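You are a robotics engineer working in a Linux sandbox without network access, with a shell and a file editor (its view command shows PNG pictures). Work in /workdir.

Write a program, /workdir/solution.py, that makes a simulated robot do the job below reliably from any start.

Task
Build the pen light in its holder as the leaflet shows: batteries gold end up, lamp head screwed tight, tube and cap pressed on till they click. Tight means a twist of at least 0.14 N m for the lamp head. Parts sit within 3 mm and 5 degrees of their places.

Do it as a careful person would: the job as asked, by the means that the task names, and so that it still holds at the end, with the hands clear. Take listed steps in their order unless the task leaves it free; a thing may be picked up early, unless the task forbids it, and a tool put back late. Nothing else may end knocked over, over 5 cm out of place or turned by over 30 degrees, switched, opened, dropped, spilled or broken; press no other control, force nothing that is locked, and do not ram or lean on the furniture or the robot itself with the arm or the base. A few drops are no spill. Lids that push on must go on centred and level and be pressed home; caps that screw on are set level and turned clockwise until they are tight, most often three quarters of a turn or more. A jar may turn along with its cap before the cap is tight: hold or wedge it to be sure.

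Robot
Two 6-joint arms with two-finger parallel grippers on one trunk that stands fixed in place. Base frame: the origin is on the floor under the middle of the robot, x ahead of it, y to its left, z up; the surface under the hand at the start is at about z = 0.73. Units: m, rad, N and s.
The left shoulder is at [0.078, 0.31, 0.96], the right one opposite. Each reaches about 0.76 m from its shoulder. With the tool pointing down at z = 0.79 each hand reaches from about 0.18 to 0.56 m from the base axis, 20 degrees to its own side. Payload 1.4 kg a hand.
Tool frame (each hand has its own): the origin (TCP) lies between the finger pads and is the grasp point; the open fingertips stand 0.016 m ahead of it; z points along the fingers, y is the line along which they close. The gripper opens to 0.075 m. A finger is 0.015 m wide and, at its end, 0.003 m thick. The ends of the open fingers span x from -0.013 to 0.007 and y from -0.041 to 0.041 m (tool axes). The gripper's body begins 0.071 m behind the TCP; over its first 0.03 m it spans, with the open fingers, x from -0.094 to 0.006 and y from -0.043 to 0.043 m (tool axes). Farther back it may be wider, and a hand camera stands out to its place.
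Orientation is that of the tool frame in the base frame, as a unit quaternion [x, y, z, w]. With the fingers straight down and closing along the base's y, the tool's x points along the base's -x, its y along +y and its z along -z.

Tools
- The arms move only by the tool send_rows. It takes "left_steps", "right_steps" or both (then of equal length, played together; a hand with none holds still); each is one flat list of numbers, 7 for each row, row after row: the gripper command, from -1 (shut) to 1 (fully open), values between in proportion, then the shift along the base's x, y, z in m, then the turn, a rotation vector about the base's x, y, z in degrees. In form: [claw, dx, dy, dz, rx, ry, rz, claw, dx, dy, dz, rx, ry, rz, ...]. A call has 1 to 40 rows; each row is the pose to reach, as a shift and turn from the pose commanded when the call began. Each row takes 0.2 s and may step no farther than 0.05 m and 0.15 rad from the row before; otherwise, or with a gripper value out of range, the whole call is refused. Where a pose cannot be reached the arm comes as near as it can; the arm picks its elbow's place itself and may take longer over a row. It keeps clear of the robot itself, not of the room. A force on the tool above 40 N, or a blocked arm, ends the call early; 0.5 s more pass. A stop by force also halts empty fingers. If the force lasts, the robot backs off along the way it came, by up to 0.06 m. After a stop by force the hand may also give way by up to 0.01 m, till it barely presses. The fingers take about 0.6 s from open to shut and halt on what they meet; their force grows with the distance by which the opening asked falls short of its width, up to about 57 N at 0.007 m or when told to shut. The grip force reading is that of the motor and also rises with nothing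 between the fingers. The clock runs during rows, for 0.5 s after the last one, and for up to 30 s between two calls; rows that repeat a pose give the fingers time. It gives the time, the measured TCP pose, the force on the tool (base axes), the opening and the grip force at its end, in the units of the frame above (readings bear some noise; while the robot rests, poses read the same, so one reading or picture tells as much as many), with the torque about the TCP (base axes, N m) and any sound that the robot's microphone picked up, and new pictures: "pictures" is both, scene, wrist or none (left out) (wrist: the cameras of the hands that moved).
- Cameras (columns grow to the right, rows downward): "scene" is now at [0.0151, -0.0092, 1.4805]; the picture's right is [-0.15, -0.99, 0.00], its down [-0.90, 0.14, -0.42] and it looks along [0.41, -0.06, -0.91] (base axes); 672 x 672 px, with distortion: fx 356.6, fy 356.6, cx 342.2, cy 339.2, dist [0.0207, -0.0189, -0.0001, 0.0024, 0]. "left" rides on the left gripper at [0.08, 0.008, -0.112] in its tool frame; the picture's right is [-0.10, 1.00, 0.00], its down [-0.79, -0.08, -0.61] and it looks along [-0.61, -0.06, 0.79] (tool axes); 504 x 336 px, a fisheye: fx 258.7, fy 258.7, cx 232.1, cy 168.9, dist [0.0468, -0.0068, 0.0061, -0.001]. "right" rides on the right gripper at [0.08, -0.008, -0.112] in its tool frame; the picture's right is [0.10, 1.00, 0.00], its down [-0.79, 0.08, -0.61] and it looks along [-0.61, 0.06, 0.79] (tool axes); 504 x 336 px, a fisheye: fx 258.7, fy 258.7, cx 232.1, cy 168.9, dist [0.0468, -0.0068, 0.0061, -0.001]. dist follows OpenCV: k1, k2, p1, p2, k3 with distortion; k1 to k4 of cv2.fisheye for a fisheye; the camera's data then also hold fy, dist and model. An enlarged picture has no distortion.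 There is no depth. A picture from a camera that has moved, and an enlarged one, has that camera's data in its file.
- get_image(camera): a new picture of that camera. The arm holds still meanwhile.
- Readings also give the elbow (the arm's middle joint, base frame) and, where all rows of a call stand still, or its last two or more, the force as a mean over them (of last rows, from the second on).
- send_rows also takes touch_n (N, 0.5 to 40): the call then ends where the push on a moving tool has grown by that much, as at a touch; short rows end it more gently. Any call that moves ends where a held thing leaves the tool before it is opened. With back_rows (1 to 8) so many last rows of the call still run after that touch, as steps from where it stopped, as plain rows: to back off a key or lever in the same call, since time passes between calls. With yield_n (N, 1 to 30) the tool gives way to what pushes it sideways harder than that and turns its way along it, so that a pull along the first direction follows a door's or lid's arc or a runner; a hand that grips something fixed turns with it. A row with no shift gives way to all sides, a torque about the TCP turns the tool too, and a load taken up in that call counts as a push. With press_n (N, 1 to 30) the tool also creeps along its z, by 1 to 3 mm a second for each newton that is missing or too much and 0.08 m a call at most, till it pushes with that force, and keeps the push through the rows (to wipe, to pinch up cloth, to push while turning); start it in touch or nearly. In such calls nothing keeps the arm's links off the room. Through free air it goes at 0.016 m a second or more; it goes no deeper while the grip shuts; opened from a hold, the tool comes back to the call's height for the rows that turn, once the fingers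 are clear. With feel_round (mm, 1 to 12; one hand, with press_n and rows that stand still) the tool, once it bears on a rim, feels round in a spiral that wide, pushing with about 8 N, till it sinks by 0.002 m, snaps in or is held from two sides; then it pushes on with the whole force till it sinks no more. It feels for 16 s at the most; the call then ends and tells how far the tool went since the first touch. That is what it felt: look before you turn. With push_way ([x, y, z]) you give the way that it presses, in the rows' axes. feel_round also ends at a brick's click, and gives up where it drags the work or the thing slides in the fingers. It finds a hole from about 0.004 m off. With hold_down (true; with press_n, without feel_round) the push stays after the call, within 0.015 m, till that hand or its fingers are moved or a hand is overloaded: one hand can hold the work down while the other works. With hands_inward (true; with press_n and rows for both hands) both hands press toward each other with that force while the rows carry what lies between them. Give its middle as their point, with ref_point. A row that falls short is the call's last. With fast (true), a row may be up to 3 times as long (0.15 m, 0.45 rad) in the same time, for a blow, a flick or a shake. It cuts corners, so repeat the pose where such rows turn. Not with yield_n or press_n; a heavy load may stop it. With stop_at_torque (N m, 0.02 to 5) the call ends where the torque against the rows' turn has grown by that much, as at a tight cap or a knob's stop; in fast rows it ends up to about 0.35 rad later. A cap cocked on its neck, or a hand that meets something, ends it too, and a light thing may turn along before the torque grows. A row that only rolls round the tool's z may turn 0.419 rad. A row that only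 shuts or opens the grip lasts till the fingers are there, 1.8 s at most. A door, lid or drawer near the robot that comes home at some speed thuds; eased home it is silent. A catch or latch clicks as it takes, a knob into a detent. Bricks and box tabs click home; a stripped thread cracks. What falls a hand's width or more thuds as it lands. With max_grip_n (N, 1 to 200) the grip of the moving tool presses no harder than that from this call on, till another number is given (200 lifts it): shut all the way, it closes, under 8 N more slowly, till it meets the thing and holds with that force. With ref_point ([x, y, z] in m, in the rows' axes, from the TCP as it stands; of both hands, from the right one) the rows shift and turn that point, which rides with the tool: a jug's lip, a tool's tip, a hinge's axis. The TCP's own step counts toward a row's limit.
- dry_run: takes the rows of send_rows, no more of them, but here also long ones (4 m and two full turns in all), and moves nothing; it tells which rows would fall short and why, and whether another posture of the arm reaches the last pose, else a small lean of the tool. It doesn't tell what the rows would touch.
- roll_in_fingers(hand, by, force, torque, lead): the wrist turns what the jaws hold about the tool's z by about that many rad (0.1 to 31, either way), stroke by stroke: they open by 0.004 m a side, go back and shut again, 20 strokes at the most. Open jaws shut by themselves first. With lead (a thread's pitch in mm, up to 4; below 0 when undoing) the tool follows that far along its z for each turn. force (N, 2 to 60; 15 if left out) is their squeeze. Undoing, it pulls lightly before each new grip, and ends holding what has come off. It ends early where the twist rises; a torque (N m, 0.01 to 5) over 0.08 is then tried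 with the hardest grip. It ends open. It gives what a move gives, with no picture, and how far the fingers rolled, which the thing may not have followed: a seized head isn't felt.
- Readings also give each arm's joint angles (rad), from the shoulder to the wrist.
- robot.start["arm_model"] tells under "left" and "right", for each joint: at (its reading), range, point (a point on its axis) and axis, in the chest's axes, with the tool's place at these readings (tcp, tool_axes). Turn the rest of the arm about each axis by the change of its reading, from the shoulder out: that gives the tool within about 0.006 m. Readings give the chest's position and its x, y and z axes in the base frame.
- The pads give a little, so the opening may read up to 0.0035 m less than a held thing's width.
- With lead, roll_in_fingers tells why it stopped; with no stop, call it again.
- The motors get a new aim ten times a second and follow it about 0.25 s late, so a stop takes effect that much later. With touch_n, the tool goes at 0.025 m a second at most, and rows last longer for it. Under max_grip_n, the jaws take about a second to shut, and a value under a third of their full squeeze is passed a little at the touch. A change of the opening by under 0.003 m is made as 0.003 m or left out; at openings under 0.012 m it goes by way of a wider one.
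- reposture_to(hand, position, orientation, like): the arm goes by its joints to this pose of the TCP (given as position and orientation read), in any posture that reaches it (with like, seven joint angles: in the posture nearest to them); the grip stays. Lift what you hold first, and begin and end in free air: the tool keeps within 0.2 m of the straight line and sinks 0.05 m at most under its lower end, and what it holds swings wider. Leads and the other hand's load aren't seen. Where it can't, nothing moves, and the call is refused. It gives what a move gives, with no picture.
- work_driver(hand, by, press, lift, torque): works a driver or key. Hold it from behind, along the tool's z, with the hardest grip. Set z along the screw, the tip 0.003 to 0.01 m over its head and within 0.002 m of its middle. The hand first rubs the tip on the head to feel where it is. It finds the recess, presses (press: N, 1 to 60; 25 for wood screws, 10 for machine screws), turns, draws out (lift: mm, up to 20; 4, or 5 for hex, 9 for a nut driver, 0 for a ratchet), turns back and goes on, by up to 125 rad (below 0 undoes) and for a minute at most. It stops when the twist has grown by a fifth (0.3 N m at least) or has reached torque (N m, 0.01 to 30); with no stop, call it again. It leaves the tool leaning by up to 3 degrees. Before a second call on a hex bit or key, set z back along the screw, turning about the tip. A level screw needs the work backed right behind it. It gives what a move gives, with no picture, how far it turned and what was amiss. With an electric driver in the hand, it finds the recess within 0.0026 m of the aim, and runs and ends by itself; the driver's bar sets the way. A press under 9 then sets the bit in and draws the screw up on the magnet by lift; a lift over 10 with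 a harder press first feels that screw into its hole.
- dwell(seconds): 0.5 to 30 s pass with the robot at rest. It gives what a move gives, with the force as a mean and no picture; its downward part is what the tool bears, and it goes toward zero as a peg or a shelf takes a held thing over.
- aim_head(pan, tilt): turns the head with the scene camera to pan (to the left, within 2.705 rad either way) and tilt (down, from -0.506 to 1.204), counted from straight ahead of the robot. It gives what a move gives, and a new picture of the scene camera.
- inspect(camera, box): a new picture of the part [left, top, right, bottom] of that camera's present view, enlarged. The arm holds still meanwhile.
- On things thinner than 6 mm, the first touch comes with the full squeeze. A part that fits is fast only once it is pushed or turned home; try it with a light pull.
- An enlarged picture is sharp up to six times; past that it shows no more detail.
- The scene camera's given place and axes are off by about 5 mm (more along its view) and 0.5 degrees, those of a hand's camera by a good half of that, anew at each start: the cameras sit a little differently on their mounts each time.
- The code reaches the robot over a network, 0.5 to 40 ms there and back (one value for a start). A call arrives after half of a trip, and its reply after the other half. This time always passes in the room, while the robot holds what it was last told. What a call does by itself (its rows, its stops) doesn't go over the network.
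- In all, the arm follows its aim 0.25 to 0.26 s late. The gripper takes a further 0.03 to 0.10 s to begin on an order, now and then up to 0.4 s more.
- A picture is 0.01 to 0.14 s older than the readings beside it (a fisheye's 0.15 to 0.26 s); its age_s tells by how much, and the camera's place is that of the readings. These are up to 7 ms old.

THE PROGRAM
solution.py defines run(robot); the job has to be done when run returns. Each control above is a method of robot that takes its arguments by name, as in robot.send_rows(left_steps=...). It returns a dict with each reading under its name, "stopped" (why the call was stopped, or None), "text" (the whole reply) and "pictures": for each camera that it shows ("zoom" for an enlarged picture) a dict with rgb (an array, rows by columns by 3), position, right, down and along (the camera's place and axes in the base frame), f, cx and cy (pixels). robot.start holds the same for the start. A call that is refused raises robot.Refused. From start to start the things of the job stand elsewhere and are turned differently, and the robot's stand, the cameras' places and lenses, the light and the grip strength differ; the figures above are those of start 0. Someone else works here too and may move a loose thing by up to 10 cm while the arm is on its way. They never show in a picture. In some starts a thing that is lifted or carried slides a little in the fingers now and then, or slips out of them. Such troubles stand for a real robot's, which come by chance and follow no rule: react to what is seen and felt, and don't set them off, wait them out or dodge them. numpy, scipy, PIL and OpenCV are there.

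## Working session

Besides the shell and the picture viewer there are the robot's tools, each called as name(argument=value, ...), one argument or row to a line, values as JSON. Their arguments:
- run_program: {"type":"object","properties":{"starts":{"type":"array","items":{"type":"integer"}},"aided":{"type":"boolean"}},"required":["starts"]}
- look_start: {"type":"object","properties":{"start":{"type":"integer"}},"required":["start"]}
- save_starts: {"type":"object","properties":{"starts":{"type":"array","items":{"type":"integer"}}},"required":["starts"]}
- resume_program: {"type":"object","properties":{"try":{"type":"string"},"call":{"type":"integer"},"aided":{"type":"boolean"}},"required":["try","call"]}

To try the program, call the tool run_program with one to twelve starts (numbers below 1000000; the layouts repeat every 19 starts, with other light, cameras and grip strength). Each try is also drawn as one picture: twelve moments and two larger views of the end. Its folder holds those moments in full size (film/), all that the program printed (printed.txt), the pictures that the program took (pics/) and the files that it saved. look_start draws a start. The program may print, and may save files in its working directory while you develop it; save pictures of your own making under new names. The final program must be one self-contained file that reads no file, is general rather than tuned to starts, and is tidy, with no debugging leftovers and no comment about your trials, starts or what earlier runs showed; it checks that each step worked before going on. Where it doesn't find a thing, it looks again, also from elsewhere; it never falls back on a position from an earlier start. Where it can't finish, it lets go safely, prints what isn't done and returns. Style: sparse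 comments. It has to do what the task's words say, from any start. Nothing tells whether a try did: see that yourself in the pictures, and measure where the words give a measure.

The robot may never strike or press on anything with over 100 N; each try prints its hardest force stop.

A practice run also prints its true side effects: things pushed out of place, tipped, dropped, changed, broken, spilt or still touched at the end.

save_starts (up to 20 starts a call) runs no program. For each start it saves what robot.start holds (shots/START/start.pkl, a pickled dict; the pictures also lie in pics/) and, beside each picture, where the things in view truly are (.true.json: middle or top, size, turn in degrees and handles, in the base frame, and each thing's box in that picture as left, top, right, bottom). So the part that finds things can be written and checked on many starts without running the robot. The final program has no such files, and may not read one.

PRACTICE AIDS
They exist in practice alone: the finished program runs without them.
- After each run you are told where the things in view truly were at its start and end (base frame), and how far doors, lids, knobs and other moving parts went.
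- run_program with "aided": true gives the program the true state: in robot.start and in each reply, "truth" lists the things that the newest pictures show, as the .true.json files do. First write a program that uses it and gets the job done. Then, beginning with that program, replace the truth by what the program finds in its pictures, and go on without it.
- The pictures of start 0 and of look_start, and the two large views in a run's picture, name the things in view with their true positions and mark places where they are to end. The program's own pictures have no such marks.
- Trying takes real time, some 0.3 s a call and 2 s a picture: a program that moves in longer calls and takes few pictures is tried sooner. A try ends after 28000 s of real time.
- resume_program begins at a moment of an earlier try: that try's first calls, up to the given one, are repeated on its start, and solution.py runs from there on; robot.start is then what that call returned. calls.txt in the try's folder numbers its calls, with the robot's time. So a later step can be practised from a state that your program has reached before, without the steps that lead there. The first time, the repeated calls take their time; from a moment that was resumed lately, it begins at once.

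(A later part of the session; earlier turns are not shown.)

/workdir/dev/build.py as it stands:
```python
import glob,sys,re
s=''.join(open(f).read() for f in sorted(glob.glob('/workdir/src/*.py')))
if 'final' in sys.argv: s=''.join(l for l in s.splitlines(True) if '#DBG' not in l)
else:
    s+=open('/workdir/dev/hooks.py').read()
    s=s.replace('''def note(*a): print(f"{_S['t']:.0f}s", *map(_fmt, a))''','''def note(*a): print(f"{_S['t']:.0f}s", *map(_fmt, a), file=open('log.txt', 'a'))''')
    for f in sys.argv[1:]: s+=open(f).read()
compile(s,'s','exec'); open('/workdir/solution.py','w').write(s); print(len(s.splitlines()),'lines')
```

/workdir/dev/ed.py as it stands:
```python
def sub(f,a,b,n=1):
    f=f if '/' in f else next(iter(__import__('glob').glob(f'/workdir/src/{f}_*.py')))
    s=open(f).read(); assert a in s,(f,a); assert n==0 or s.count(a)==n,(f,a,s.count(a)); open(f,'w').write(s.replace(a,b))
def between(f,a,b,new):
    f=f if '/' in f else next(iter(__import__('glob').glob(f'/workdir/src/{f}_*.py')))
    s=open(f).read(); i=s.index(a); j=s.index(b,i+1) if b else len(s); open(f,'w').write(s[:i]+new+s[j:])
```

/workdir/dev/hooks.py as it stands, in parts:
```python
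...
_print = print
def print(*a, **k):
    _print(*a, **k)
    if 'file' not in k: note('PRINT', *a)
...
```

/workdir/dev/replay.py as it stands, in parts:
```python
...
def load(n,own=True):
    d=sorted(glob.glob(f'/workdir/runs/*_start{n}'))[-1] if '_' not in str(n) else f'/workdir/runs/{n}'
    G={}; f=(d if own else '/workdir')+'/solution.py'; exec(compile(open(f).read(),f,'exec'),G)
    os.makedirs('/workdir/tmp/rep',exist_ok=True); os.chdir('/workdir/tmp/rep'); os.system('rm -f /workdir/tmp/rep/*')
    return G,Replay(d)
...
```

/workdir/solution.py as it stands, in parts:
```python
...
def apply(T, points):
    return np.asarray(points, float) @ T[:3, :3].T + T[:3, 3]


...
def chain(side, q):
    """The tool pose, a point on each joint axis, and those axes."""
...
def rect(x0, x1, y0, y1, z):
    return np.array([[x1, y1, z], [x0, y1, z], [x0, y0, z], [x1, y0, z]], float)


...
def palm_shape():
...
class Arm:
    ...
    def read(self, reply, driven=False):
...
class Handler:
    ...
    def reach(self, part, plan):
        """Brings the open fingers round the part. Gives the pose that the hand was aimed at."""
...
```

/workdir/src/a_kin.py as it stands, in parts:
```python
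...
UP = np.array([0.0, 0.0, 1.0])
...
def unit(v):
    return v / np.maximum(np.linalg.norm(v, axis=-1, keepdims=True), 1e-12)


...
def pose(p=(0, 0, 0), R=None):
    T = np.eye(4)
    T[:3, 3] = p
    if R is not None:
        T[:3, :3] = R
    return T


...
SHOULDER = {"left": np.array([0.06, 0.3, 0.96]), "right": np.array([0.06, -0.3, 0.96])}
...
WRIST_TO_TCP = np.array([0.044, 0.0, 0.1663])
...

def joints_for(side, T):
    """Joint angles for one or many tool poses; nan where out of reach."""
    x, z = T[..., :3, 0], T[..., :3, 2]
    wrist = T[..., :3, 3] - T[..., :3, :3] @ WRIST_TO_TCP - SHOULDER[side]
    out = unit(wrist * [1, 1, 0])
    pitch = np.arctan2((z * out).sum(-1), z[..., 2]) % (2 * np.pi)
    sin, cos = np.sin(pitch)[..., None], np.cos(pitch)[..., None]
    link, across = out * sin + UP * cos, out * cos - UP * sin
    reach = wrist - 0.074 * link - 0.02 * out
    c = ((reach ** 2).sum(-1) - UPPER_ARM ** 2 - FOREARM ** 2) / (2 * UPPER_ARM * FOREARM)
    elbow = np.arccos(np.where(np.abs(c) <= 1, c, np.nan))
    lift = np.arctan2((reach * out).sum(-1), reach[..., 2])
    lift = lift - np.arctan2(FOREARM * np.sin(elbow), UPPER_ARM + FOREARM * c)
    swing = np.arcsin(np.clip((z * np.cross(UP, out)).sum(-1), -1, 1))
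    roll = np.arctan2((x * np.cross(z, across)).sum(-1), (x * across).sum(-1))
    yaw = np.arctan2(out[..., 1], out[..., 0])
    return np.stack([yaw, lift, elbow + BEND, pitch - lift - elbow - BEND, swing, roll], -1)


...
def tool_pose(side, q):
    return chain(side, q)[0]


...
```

```bash
cd /workdir; cat > dev/u <<'EOF'
#!/bin/bash
# u RUN : only the unusual lines of the story
/workdir/dev/s $1 | sed -E 's/ !v[0-9]+l !v[0-9]+r !v[0-9]+s NOT\[0.0 0.0 101.0\]/ off/; s/ w[0-9.]+//g; s/ok\[[-0-9.]+ [-0-9.]+ /ok[/g; s/ H[0-9.]+ H/ H/' | grep -vE " bat .*: m[0-9]+ m[0-9]+( d[0-9.()]+){1,2} g[^ ]* $" | sed -E 's/ m[0-9]( |$)/\1/g; s/ m[0-9]( |$)/\1/g' | tr -d '\n' | sed -E 's/ +/ /g; s/([0-9]{3}_start)/\n\1/g'; echo
EOF
chmod +x dev/u; dev/u 056
```

```text
056_start11 287s head R 0.1 44: !v40r <the lamp head is not where it was.> 307s head L 0.6 48: d5.8 f0.09 tw15:0.30>0.26 0.29 0.34 ok[-11.8] 751s tube L 1.7 60: d1.7 m11 d1.8 d9.8(6.7) ok[24.8] 956s cap R 0.1 24: d-0.8 d-0.3 d5.4 ok[101.0] H124.9 t180 off 1205s tube - L 0.5 -96: <the clear tube slipped out of the fingers.> !v106l !v107r !v108s NOT[0.0 0.0 24.0] 1274s tube L 0.0 80: d5.0 ok[24.9] 1368s cap R 0.1 24: d6.9 ok[102.5] H126.4 t0 off F14 ok[23.9] 1630s liner R 0.2 36: m10 d6.1 d73.4 !v156l !v158s NOT[0.5 -0.4 7.8] <no pink liner is to be seen.> !v159l !v161s NOT[0.5 -0.4 7.9] <no pink liner is to be seen.> !v162l !v164s NOT[0.6 -0.5 8.0] <no pink liner is to be seen.> !v165l !v167s NOT[0.6 -0.5 8.0] <no pink liner is to be seen.> !v168l !v170s NOT[0.6 -0.4 7.9] <no pink liner is to be seen.> !v171l !v173s NOT[0.6 -0.5 8.0] <no pink liner is to be seen.> !v174l !v176s NOT[0.7 -0.5 8.1] <Stopped: the pink liner could not be fitted. Not fitted: pink liner, end cap.> 1904s
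056_start17 309s head L 0.0 32: d5.7 f0.08 tw15:0.30>0.27 0.29 0.41 ok[-12.0] 752s tube L 6.6 -48 L 0.9 132: 841s tube R 0.0 76: d8.5(5.6) ok[24.8] 941s cap R 0.2 48: d8.8 ok[102.3] H126.7 t0 off F14 ok[24.0] 1188s liner R 1.5 48: d-0.5(2.7) d-0.9(-5.3) d9.9 d70.3 ok[8.3] 1312s cap L 0.0 80: d8.1 F14 ok[100.9] <The pen light is built.> 1414s
056_start23 284s head L 0.0 36: d4.9 f0.07 tw15:0.26>0.21 0.31 0.29 0.29 0.64 ok[-12.0] 750s tube R 5.7 84 R 2.3 92: 832s tube R 0.0 76: d3.8 ok[24.7] 921s cap L 0.2 48: d6.2 ok[100.7] H125.2 t180 off 1127s tube - L 0.5 -96: 1192s tube L 0.0 76: d6.2 ok[23.3] 1288s cap L 0.2 48: d5.4 ok[102.1] H126.4 t0 off F18 ok[23.5] 1529s liner R 0.9 44: m11 d12.9 d66.9 ok[7.9] 1646s cap L 0.0 84: d5.3 F14 ok[100.9] <The pen light is built.> 1736s
056_start24 271s head R 0.0 32: d5.2(8.7) f0.07 tw15:0.04>0.17 0.25 0.30 0.33 ok[-12.0] 730s tube R 3.7 -60: d6.5 ok[24.8] 844s cap R 0.2 48: d7.1 ok[102.2] H126.4 t0 off F22 ok[24.1] 1115s liner R 1.1 48: d9.1 d74.1 ok[7.6] 1217s cap R 0.2 48: d6.9 F14 ok[100.7] <The pen light is built.> 1326s
056_start25 308s head L 0.0 40: d0.3 d0.5(2.9) d4.9 f0.08 tw15:0.26>0.14 0.27 0.31 0.30 0.31 0.73 ok[-12.0] 821s tube R 0.0 72: d6.2 ok[24.8] 921s cap R 0.2 28: d8.5 ok[102.2] H126.6 t0 off F14 ok[23.8] 1159s liner R 0.5 40: d-0.4(2.7) d-1.3(-4.9) d8.3 d67.9 ok[7.6] 1296s cap R 0.2 48: !v114r d5.9 F14 ok[100.9] <The pen light is built.> 1406s
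056_start8 298s head R 0.0 28: d5.9 f0.07 tw15:0.11>0.21 0.24 0.27 0.26 0.51 ok[-11.9] 769s tube R 4.9 76 R 1.3 -120: {the right forearm leant on something, up to 5 N} {the right forearm leant on something, up to 7 N} <the fingers don't get round the clear tube.> 832s tube R 5.4 76 R 1.3 -120: {the right forearm leant on something, up to 6 N} <the fingers don't get round the clear tube.> 891s tube R 6.4 76 R 1.5 -120: {the right forearm leant on something, up to 4 N} <the fingers don't get round the clear tube.> 953s tube R 5.7 80 L 2.1 -68: m11 1073s tube R 0.0 72: d6.4 ok[24.9] 1167s cap R 0.2 48: d9.8 ok[100.8] H125.0 t180 <the end cap slipped out of the fingers.> off 1345s tube - R 0.5 -100: 1418s tube L 0.0 76: <the clear tube slipped out of the fingers.> !v105l !v106r !v107s NOT[0.0 0.0 24.0] 1472s tube R 0.1 76: d6.4 ok[24.6] 1569s cap L 0.2 48: d6.8(8.9) ok[100.8] H125.1 t180 off 1758s tube - R 0.5 -100: 1860s tube R 2.4 -64: d5.4 ok[24.5] 1989s cap L 0.2 48: d8.2 ok[102.0] H126.5 t0 off F14 ok[21.4] 2241s liner R 1.4 48: d6.8 d68.1 ok[8.3] 2349s cap R 0.2 48: d5.4 F10 ok[100.9] <The pen light is built.> 2450s
```

```bash
cd /workdir && dev/t 8 765 835 | cut -c1-500; ls runs/056_start8/film; python3 - <<'EOF'
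import pickle, numpy as np
f=open('runs/056_start8/replies.pkl','rb'); pickle.load(f)
while True:
    try: n,k,r=pickle.load(f)
    except EOFError: break
    if n=='send_rows' and (772<r['time']<815): print(round(r['time']),r['right_joint angles'],r['right_position'],r['right_elbow'],'leant' in r['text'])
EOF
grep -l "leant" runs/*/log.txt
```

```text
769s v50 l grip 0.97/147 0.94/107 [0.7 3.4 -2.8] 
769s v51 r grip 0.94/145 0.95/105 [2.3 -1.2 0.9] 
769s v52 s grip 0.94/161 0.84/117 [-0.2 0.0 -0.0] | seated True [0.1 -0.2 -11.9] [0.7 -0.1] | TRUE tube [483, -172, 747] y175 t90 iner [490, -280, 790] y-90 t0 cap [413, -19, 739] y171 t0 | PLAN clear tube right 4.9 76 [546, -48, 834] right 1.3 -120 [376, -320, 747]
810s v53 r tube 0.95/207 [-2.6 -3.6 1.4] 
813s v54 r tube 0.90/188 [-0.0 0.7 0.1] | [-3.2 -3.1] 7.3 0.90 | [0.2 -0.9] 8.4 0.40 | TEXT the right forearmt on something, up to 5 N | TEXT the right forearmt on something, up to 7 N | grasp error [-4.7 -3.6 -6.4 -0.5 1.0 -0.1] | PRINT Looking again: the fingers don't get round the clear tube. | try clear tube [495.0 -169.6 746.9] 0:0.56/0.85
832s v55 s tube 0.78/330 [3.6 -0.6 0.2] | found clear tube [493.3 -169.9 746.9] 90 1 | PLAN clear tube right 5.4 76 [546, -48, 834] right 1.3 -120 [376, -320, 747]
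00_0s.png
01_78s.png
02_163s.png
03_251s.png
04_471s.png
05_737s.png
06_1036s.png
07_1345s.png
08_1758s.png
09_2056s.png
10_2243s.png
11_2452s.png
801 [-0.716, -0.145, 0.0, 1.974, 1.365, 0.773, -1.662] [0.2893, -0.3816, 0.9955] [0.046, -0.2881, 1.221] False
808 [0.49, 1.014, 0.0, 1.283, 0.955, 2.094, -0.915] [0.4826, -0.2032, 0.7854] [0.2751, -0.1849, 1.0999] False
809 [0.49, 1.014, 0.0, 1.283, 0.956, 2.094, -0.915] [0.4823, -0.2033, 0.7854] [0.2752, -0.185, 1.0989] False
810 [0.489, 1.016, 0.0, 1.283, 0.979, 2.094, -0.915] [0.4782, -0.2056, 0.7856] [0.2762, -0.185, 1.099] False
812 [0.485, 1.025, 0.0, 1.318, 0.923, 2.096, -0.911] [0.4768, -0.2086, 0.7736] [0.2769, -0.1859, 1.0969] False
813 [0.49, 1.065, 0.0, 1.299, 0.878, 2.096, -0.906] [0.4831, -0.2031, 0.7591] [0.281, -0.1819, 1.0881] False
runs/056_start8/log.txt
```

```bash
cd /workdir && python3 - <<'EOF'
import pickle, numpy as np
exec(open('solution.py').read())
f=open('runs/056_start8/replies.pkl','rb'); pickle.load(f)
while True:
    try: n,k,r=pickle.load(f)
    except EOFError: break
    if n=='send_rows' and 'leant' in r['text']:
        a=r['right_joint angles']; q=np.array([a[0],a[1],a[3],a[4],np.pi/2-a[5],a[6]]); T,P,A=chain('right',q)
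        print(round(r['time']),q.round(2),r['right_position'],T[:3,3].round(3),'\n z',T[:3,2].round(2),'x',T[:3,0].round(2),'elbow',P[2].round(3),'w1',P[3].round(3),'w2',P[4].round(3),'cam',apply(T,[.1,0,-.12]).round(3),[l for l in r['text'].split('\n') if 'leant' in l])
EOF
W=500 dev/m2 8:53 8:54
```

```text
821 [ 0.49  1.07  1.29  0.89 -0.53 -0.91] [0.4818, -0.2037, 0.759] [ 0.481 -0.204  0.758] 
 z [ 0.15 -0.49 -0.86] x [-0.18 -0.87  0.46] elbow [ 0.282 -0.182  1.087] w1 [ 0.471 -0.081  0.954] w2 [ 0.464 -0.084  0.881] cam [ 0.445 -0.232  0.908] ['the right forearm leant on something, up to 5 N']
823 [ 0.49  1.07  1.29  0.89 -0.53 -0.91] [0.4827, -0.2034, 0.7582] [ 0.483 -0.203  0.758] 
 z [ 0.16 -0.49 -0.86] x [-0.18 -0.87  0.46] elbow [ 0.282 -0.181  1.086] w1 [ 0.472 -0.08   0.954] w2 [ 0.465 -0.084  0.881] cam [ 0.446 -0.232  0.907] ['the right forearm leant on something, up to 7 N']
825 [ 0.49  1.    1.28  0.98 -0.53 -0.91] [0.4824, -0.204, 0.7947] [ 0.482 -0.204  0.794] 
 z [ 0.15 -0.49 -0.86] x [-0.18 -0.87  0.46] elbow [ 0.273 -0.186  1.103] w1 [ 0.473 -0.08   0.99 ] w2 [ 0.465 -0.084  0.917] cam [ 0.446 -0.232  0.944] ['the right forearm leant on something, up to 7 N']
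880 [ 0.49  1.07  1.29  0.88 -0.53 -0.9 ] [0.4833, -0.2034, 0.7586] [ 0.484 -0.203  0.759] 
 z [ 0.16 -0.49 -0.86] x [-0.19 -0.87  0.46] elbow [ 0.282 -0.181  1.086] w1 [ 0.472 -0.08   0.955] w2 [ 0.465 -0.084  0.881] cam [ 0.445 -0.231  0.908] ['the right forearm leant on something, up to 5 N']
882 [ 0.49  1.07  1.29  0.88 -0.53 -0.9 ] [0.4844, -0.2029, 0.7578] [ 0.485 -0.203  0.758] 
 z [ 0.16 -0.49 -0.86] x [-0.19 -0.87  0.46] elbow [ 0.282 -0.181  1.086] w1 [ 0.472 -0.08   0.954] w2 [ 0.466 -0.084  0.881] cam [ 0.446 -0.231  0.907] ['the right forearm leant on something, up to 6 N']
885 [ 0.49  1.    1.26  0.97 -0.53 -0.9 ] [0.486, -0.2019, 0.7939] [ 0.486 -0.202  0.794] 
 z [ 0.16 -0.49 -0.86] x [-0.19 -0.87  0.46] elbow [ 0.274 -0.186  1.102] w1 [ 0.474 -0.079  0.99 ] w2 [ 0.467 -0.083  0.916] cam [ 0.447 -0.23   0.943] ['the right forearm leant on something, up to 6 N']
944 [ 0.48  1.08  1.28  0.89 -0.54 -0.91] [0.4864, -0.206, 0.7598] [ 0.487 -0.206  0.76 ] 
 z [ 0.16 -0.5  -0.85] x [-0.19 -0.86  0.47] elbow [ 0.284 -0.182  1.085] w1 [ 0.475 -0.082  0.954] w2 [ 0.468 -0.085  0.881] cam [ 0.448 -0.232  0.909] ['the right forearm leant on something, up to 4 N']
947 [ 0.48  1.    1.26  0.97 -0.54 -0.91] [0.4874, -0.2055, 0.7962] [ 0.488 -0.206  0.796] 
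 z [ 0.17 -0.5  -0.85] x [-0.19 -0.86  0.47] elbow [ 0.274 -0.187  1.102] w1 [ 0.475 -0.081  0.991] w2 [ 0.468 -0.085  0.917] cam [ 0.449 -0.232  0.945] ['the right forearm leant on something, up to 4 N']
```

View /workdir/tmp/a.png

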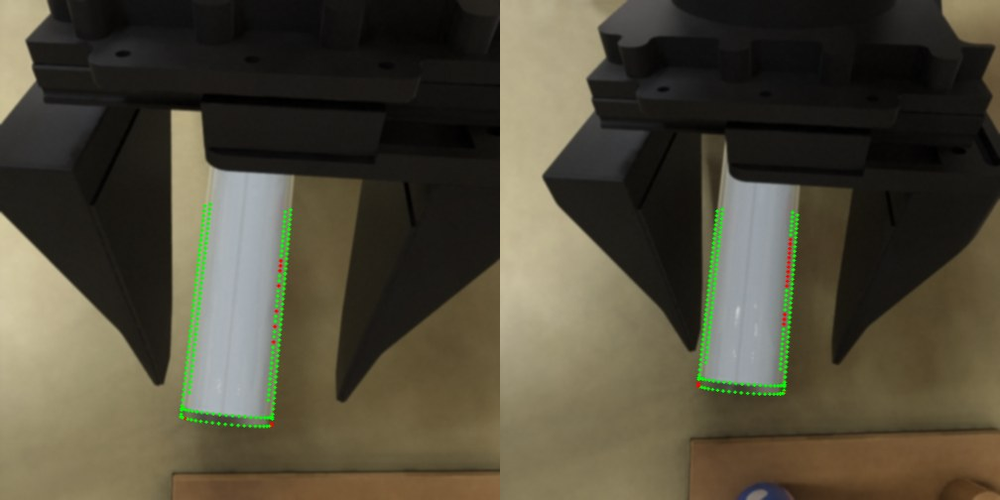

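```bash
cd /workdir && cat > tmp/e.py <<'EOF'
exec(open('dev/ed.py').read())
between('a','def joints_for(','    reach = wrist - 0.074','''def wrist_pose(side, T):
    """For one or many tool poses, the pose of the link that carries the hand, with z along it and y level."""
    W = T @ pose(-WRIST_TO_TCP)
    level = unit(np.cross(UP, W[..., :3, 3] - SHOULDER[side]))
    across = unit(np.cross(level, T[..., :3, 2]))
    W[..., :3, :3] = np.stack([across, level, np.cross(across, level)], -1)
    return W


def joints_for(side, T):
    """Joint angles for one or many tool poses; nan where out of reach."""
    x, z = T[..., :3, 0], T[..., :3, 2]
    across, level, link, wrist = np.moveaxis(wrist_pose(side, T)[..., :3, :], -1, 0)
    wrist, out = wrist - SHOULDER[side], np.cross(level, UP)
    pitch = np.arctan2((z * out).sum(-1), z[..., 2]) % (2 * np.pi)
''')
sub('a','(z * np.cross(UP, out)).sum(-1)','(z * level).sum(-1)')
EOF
python3 tmp/e.py && python3 dev/build.py && sed -n '/^def wrist_pose/,/^def chain/p' src/a_kin.py && python3 - <<'EOF'
import pickle, json, numpy as np
from PIL import Image
exec(open('solution.py').read())
q=np.array([.3,.9,1.4,.5,-.6,.7]); print(joints_for('right',tool_pose('right',q)), joints_for('left',np.array([tool_pose('left',q)]*2)))
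f=open('runs/056_start8/replies.pkl','rb'); pickle.load(f); L=[]
while True:
    try: L.append(pickle.load(f))
    except EOFError: break
cam=L[0][2]['pictures']['scene']; R=np.stack([cam[k] for k in('right','down','along')])
ims=[]
for fn,t in (('04_471s',471),('08_1758s',1758),('01_78s',78),('06_1036s',1036)):
    r=min((r for n,k,r in L if 'right_joint angles' in r),key=lambda r:abs(r['time']-t))
    im=np.array(Image.open(f'runs/056_start8/film/{fn}.png').convert('RGB')); s=3; im=cv2.resize(im,None,fx=s*672/im.shape[1],fy=s*672/im.shape[1],interpolation=cv2.INTER_CUBIC)
    im=(255*(im/255)**.55).astype(np.uint8)
    for side,m in(('right',1),('left',-1)):
        a=r[side+'_joint angles']; q=np.array([m*a[0],a[1],a[3],a[4],m*(np.pi/2-a[5]),m*a[6]]); T=tool_pose(side,q); W=wrist_pose(side,T)
        for P,c in [(apply(W,np.r_[rect(-90,-30,-32,32,-32),rect(-90,-30,-32,32,32)]/1000),(255,0,0)),(apply(W,np.r_[rect(-32,32,-40,40,-106),rect(-32,32,-40,40,-42)]/1000),(0,0,255))]+[(apply(T,p),(0,255,0)) for p in palm_shape().pieces]:
            l=(P-cam['position'])@R.T; u=(l[:,:2]/l[:,2:]*cam['f']+[cam['cx'],cam['cy']])*s
            cv2.polylines(im,[cv2.convexHull(u.astype(np.int32))],True,c,1)
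    ims.append(im[450:1000,700:1400])
Image.fromarray(np.vstack([np.hstack(ims[:2]),np.hstack(ims[2:])])).save('tmp/a.png')
EOF
```

```text
1854 lines
def wrist_pose(side, T):
    """For one or many tool poses, the pose of the link that carries the hand, with z along it and y level."""
    W = T @ pose(-WRIST_TO_TCP)
    level = unit(np.cross(UP, W[..., :3, 3] - SHOULDER[side]))
    across = unit(np.cross(level, T[..., :3, 2]))
    W[..., :3, :3] = np.stack([across, level, np.cross(across, level)], -1)
    return W


def joints_for(side, T):
    """Joint angles for one or many tool poses; nan where out of reach."""
    x, z = T[..., :3, 0], T[..., :3, 2]
    across, level, link, wrist = np.moveaxis(wrist_pose(side, T)[..., :3, :], -1, 0)
    wrist, out = wrist - SHOULDER[side], np.cross(level, UP)
    pitch = np.arctan2((z * out).sum(-1), z[..., 2]) % (2 * np.pi)
    reach = wrist - 0.074 * link - 0.02 * out
    c = ((reach ** 2).sum(-1) - UPPER_ARM ** 2 - FOREARM ** 2) / (2 * UPPER_ARM * FOREARM)
    elbow = np.arccos(np.where(np.abs(c) <= 1, c, np.nan))
    lift = np.arctan2((reach * out).sum(-1), reach[..., 2])
    lift = lift - np.arctan2(FOREARM * np.sin(elbow), UPPER_ARM + FOREARM * c)
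    swing = np.arcsin(np.clip((z * level).sum(-1), -1, 1))
    roll = np.arctan2((x * np.cross(z, across)).sum(-1), (x * across).sum(-1))
    yaw = np.arctan2(out[..., 1], out[..., 0])
    return np.stack([yaw, lift, elbow + BEND, pitch - lift - elbow - BEND, swing, roll], -1)


def chain(side, q):
[ 0.3  0.9  1.4  0.5 -0.6  0.7] [[ 0.3  0.9  1.4  0.5 -0.6  0.7]
 [ 0.3  0.9  1.4  0.5 -0.6  0.7]]Traceback (most recent call last):
  File "<stdin>", line 4, in <module>
  File "<string>", line 1841, in print
  File "<string>", line 1787, in note
  File "<string>", line 1783, in _fmt
ValueError: operands could not be broadcast together with shapes (2,6) (2,) 
```

View /workdir/tmp/a.png

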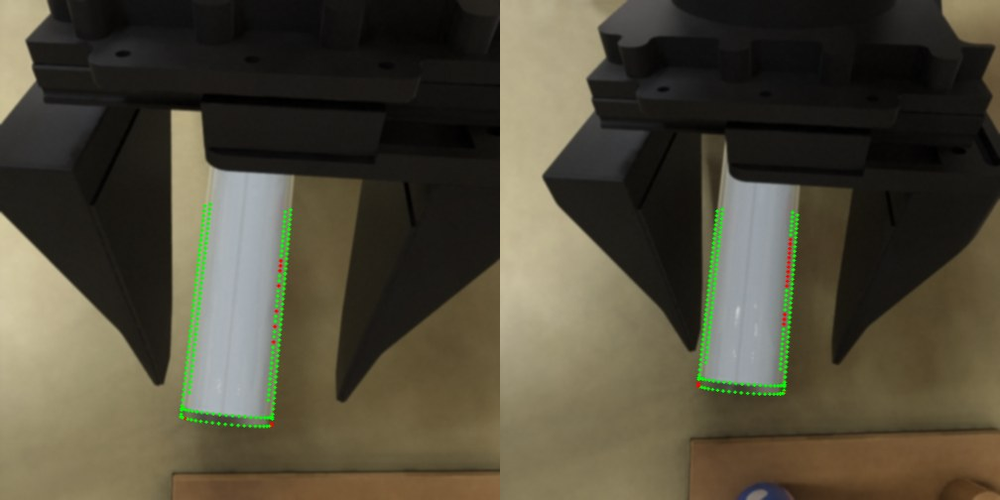

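```bash
cd /workdir && cat > tmp/w.py <<'EOF'
import pickle, json, numpy as np
from PIL import Image
exec(open('solution.py').read())
f=open('runs/056_start8/replies.pkl','rb'); pickle.load(f); L=[]
while True:
    try: L.append(pickle.load(f))
    except EOFError: break
cam=L[0][2]['pictures']['scene']; R=np.stack([cam[k] for k in('right','down','along')])
ims=[]
for fn,t in (('04_471s',471),('09_2056s',2056),('01_78s',78),('06_1036s',1036)):
    r=min((r for n,k,r in L if 'right_joint angles' in r),key=lambda r:abs(r['time']-t))
    im=np.array(Image.open(f'runs/056_start8/film/{fn}.png').convert('RGB')); s=3; im=cv2.resize(im,None,fx=s*672/im.shape[1],fy=s*672/im.shape[1],interpolation=cv2.INTER_CUBIC)
    im=(255*(im/255)**.55).astype(np.uint8)
    for side,m in(('right',1),('left',-1)):
        a=r[side+'_joint angles']; q=np.array([m*a[0],a[1],a[3],a[4],m*(np.pi/2-a[5]),m*a[6]]); T=tool_pose(side,q); W=wrist_pose(side,T)
        for P,c in [(apply(W,np.r_[rect(-90,-30,-32,32,-32),rect(-90,-30,-32,32,32)]/1000),(255,0,0)),(apply(W,np.r_[rect(-32,32,-40,40,-106),rect(-32,32,-40,40,-42)]/1000),(0,0,255))]+[(apply(T,p),(0,255,0)) for p in palm_shape().pieces]:
            l=(P-cam['position'])@R.T; u=(l[:,:2]/l[:,2:]*cam['f']+[cam['cx'],cam['cy']])*s
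            cv2.polylines(im,[cv2.convexHull(u.astype(np.int32))],True,c,1)
    ims.append(im[620:1080,700:1400])
Image.fromarray(np.vstack([np.hstack(ims[:2]),np.hstack(ims[2:])])).save('tmp/a.png')
EOF
python3 tmp/w.py
```

```text
(no output)
```

View /workdir/tmp/a.png

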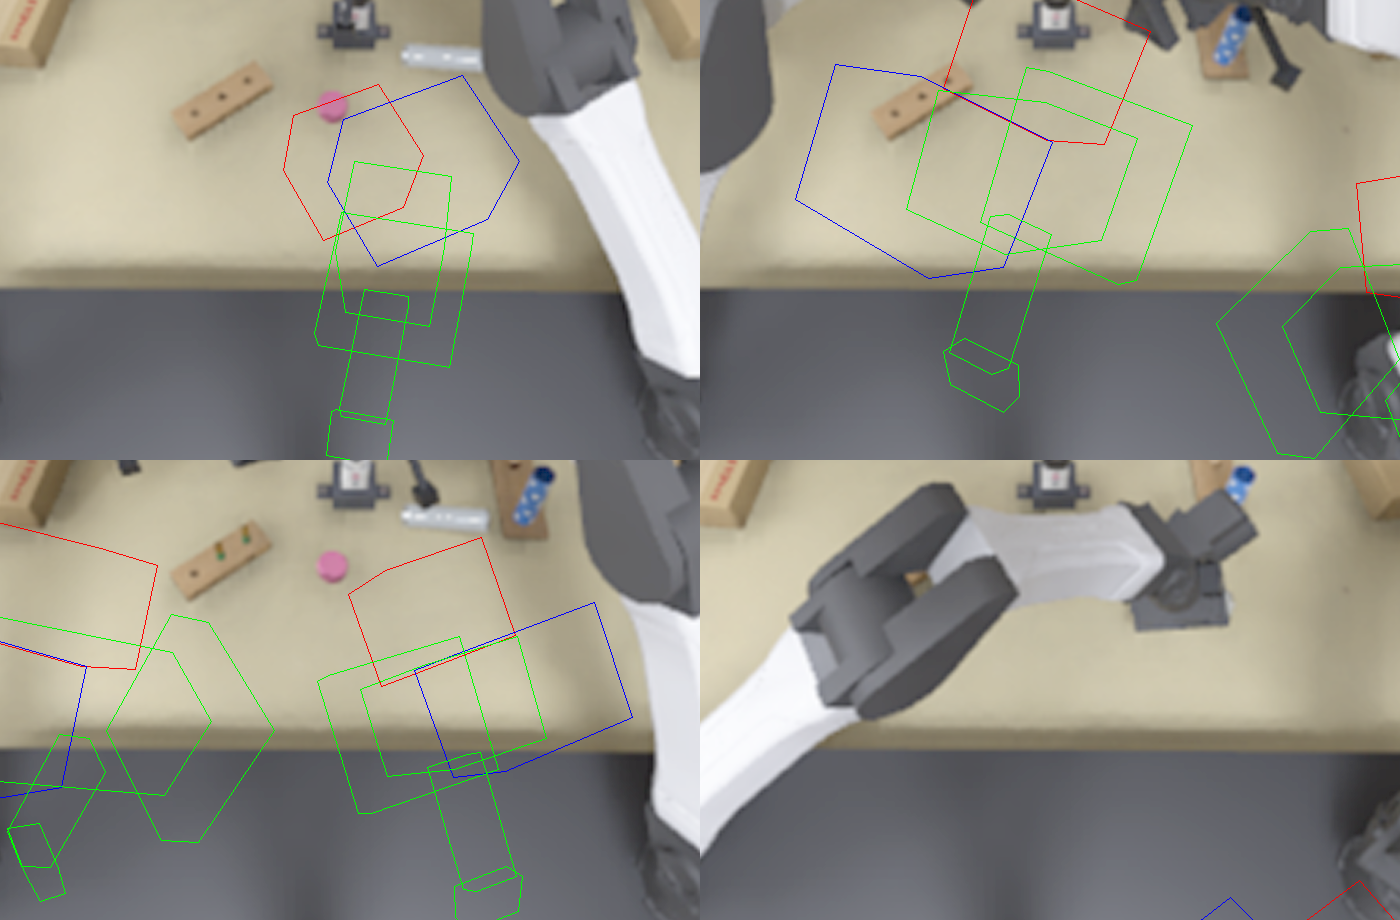

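```bash
cd /workdir && cat >> tmp/w.py <<'EOF'
_print(L[0][0],{k:v for k,v in cam.items() if k!='rgb'},Image.open('runs/056_start8/film/04_471s.png').size, r['time'],r['left_position'],T[:3,3])
EOF
python3 tmp/w.py
```

```text
aim_head {'position': array([0.0288, 0.    , 1.4936]), 'right': array([ 2.e-04, -1.e+00,  0.e+00]), 'down': array([-8.127e-01, -1.000e-04, -5.826e-01]), 'along': array([ 5.826e-01,  1.000e-04, -8.127e-01]), 'f': 345.8, 'cx': 342.2, 'cy': 339.2, 'fy': 345.9, 'dist': array([ 0.0207, -0.0189, -0.0001,  0.0024,  0.    ]), 'model': 'radial', 'age_s': 0.018} (640, 400) 1036.5 [0.3394, -0.1795, 0.7815] [ 0.33957878 -0.17931719  0.78146371]
```

```bash
cd /workdir && sed -i "s/\.convert('RGB')); s=3/.convert('RGB'))[:,120:520]; s=3/; s/im\[620:1080,700:1400\]/im[620:1080,750:1450] if t!=1036 else im[850:1310,750:1450]/" tmp/w.py && python3 tmp/w.py >/dev/null
```

```text
(no output)
```

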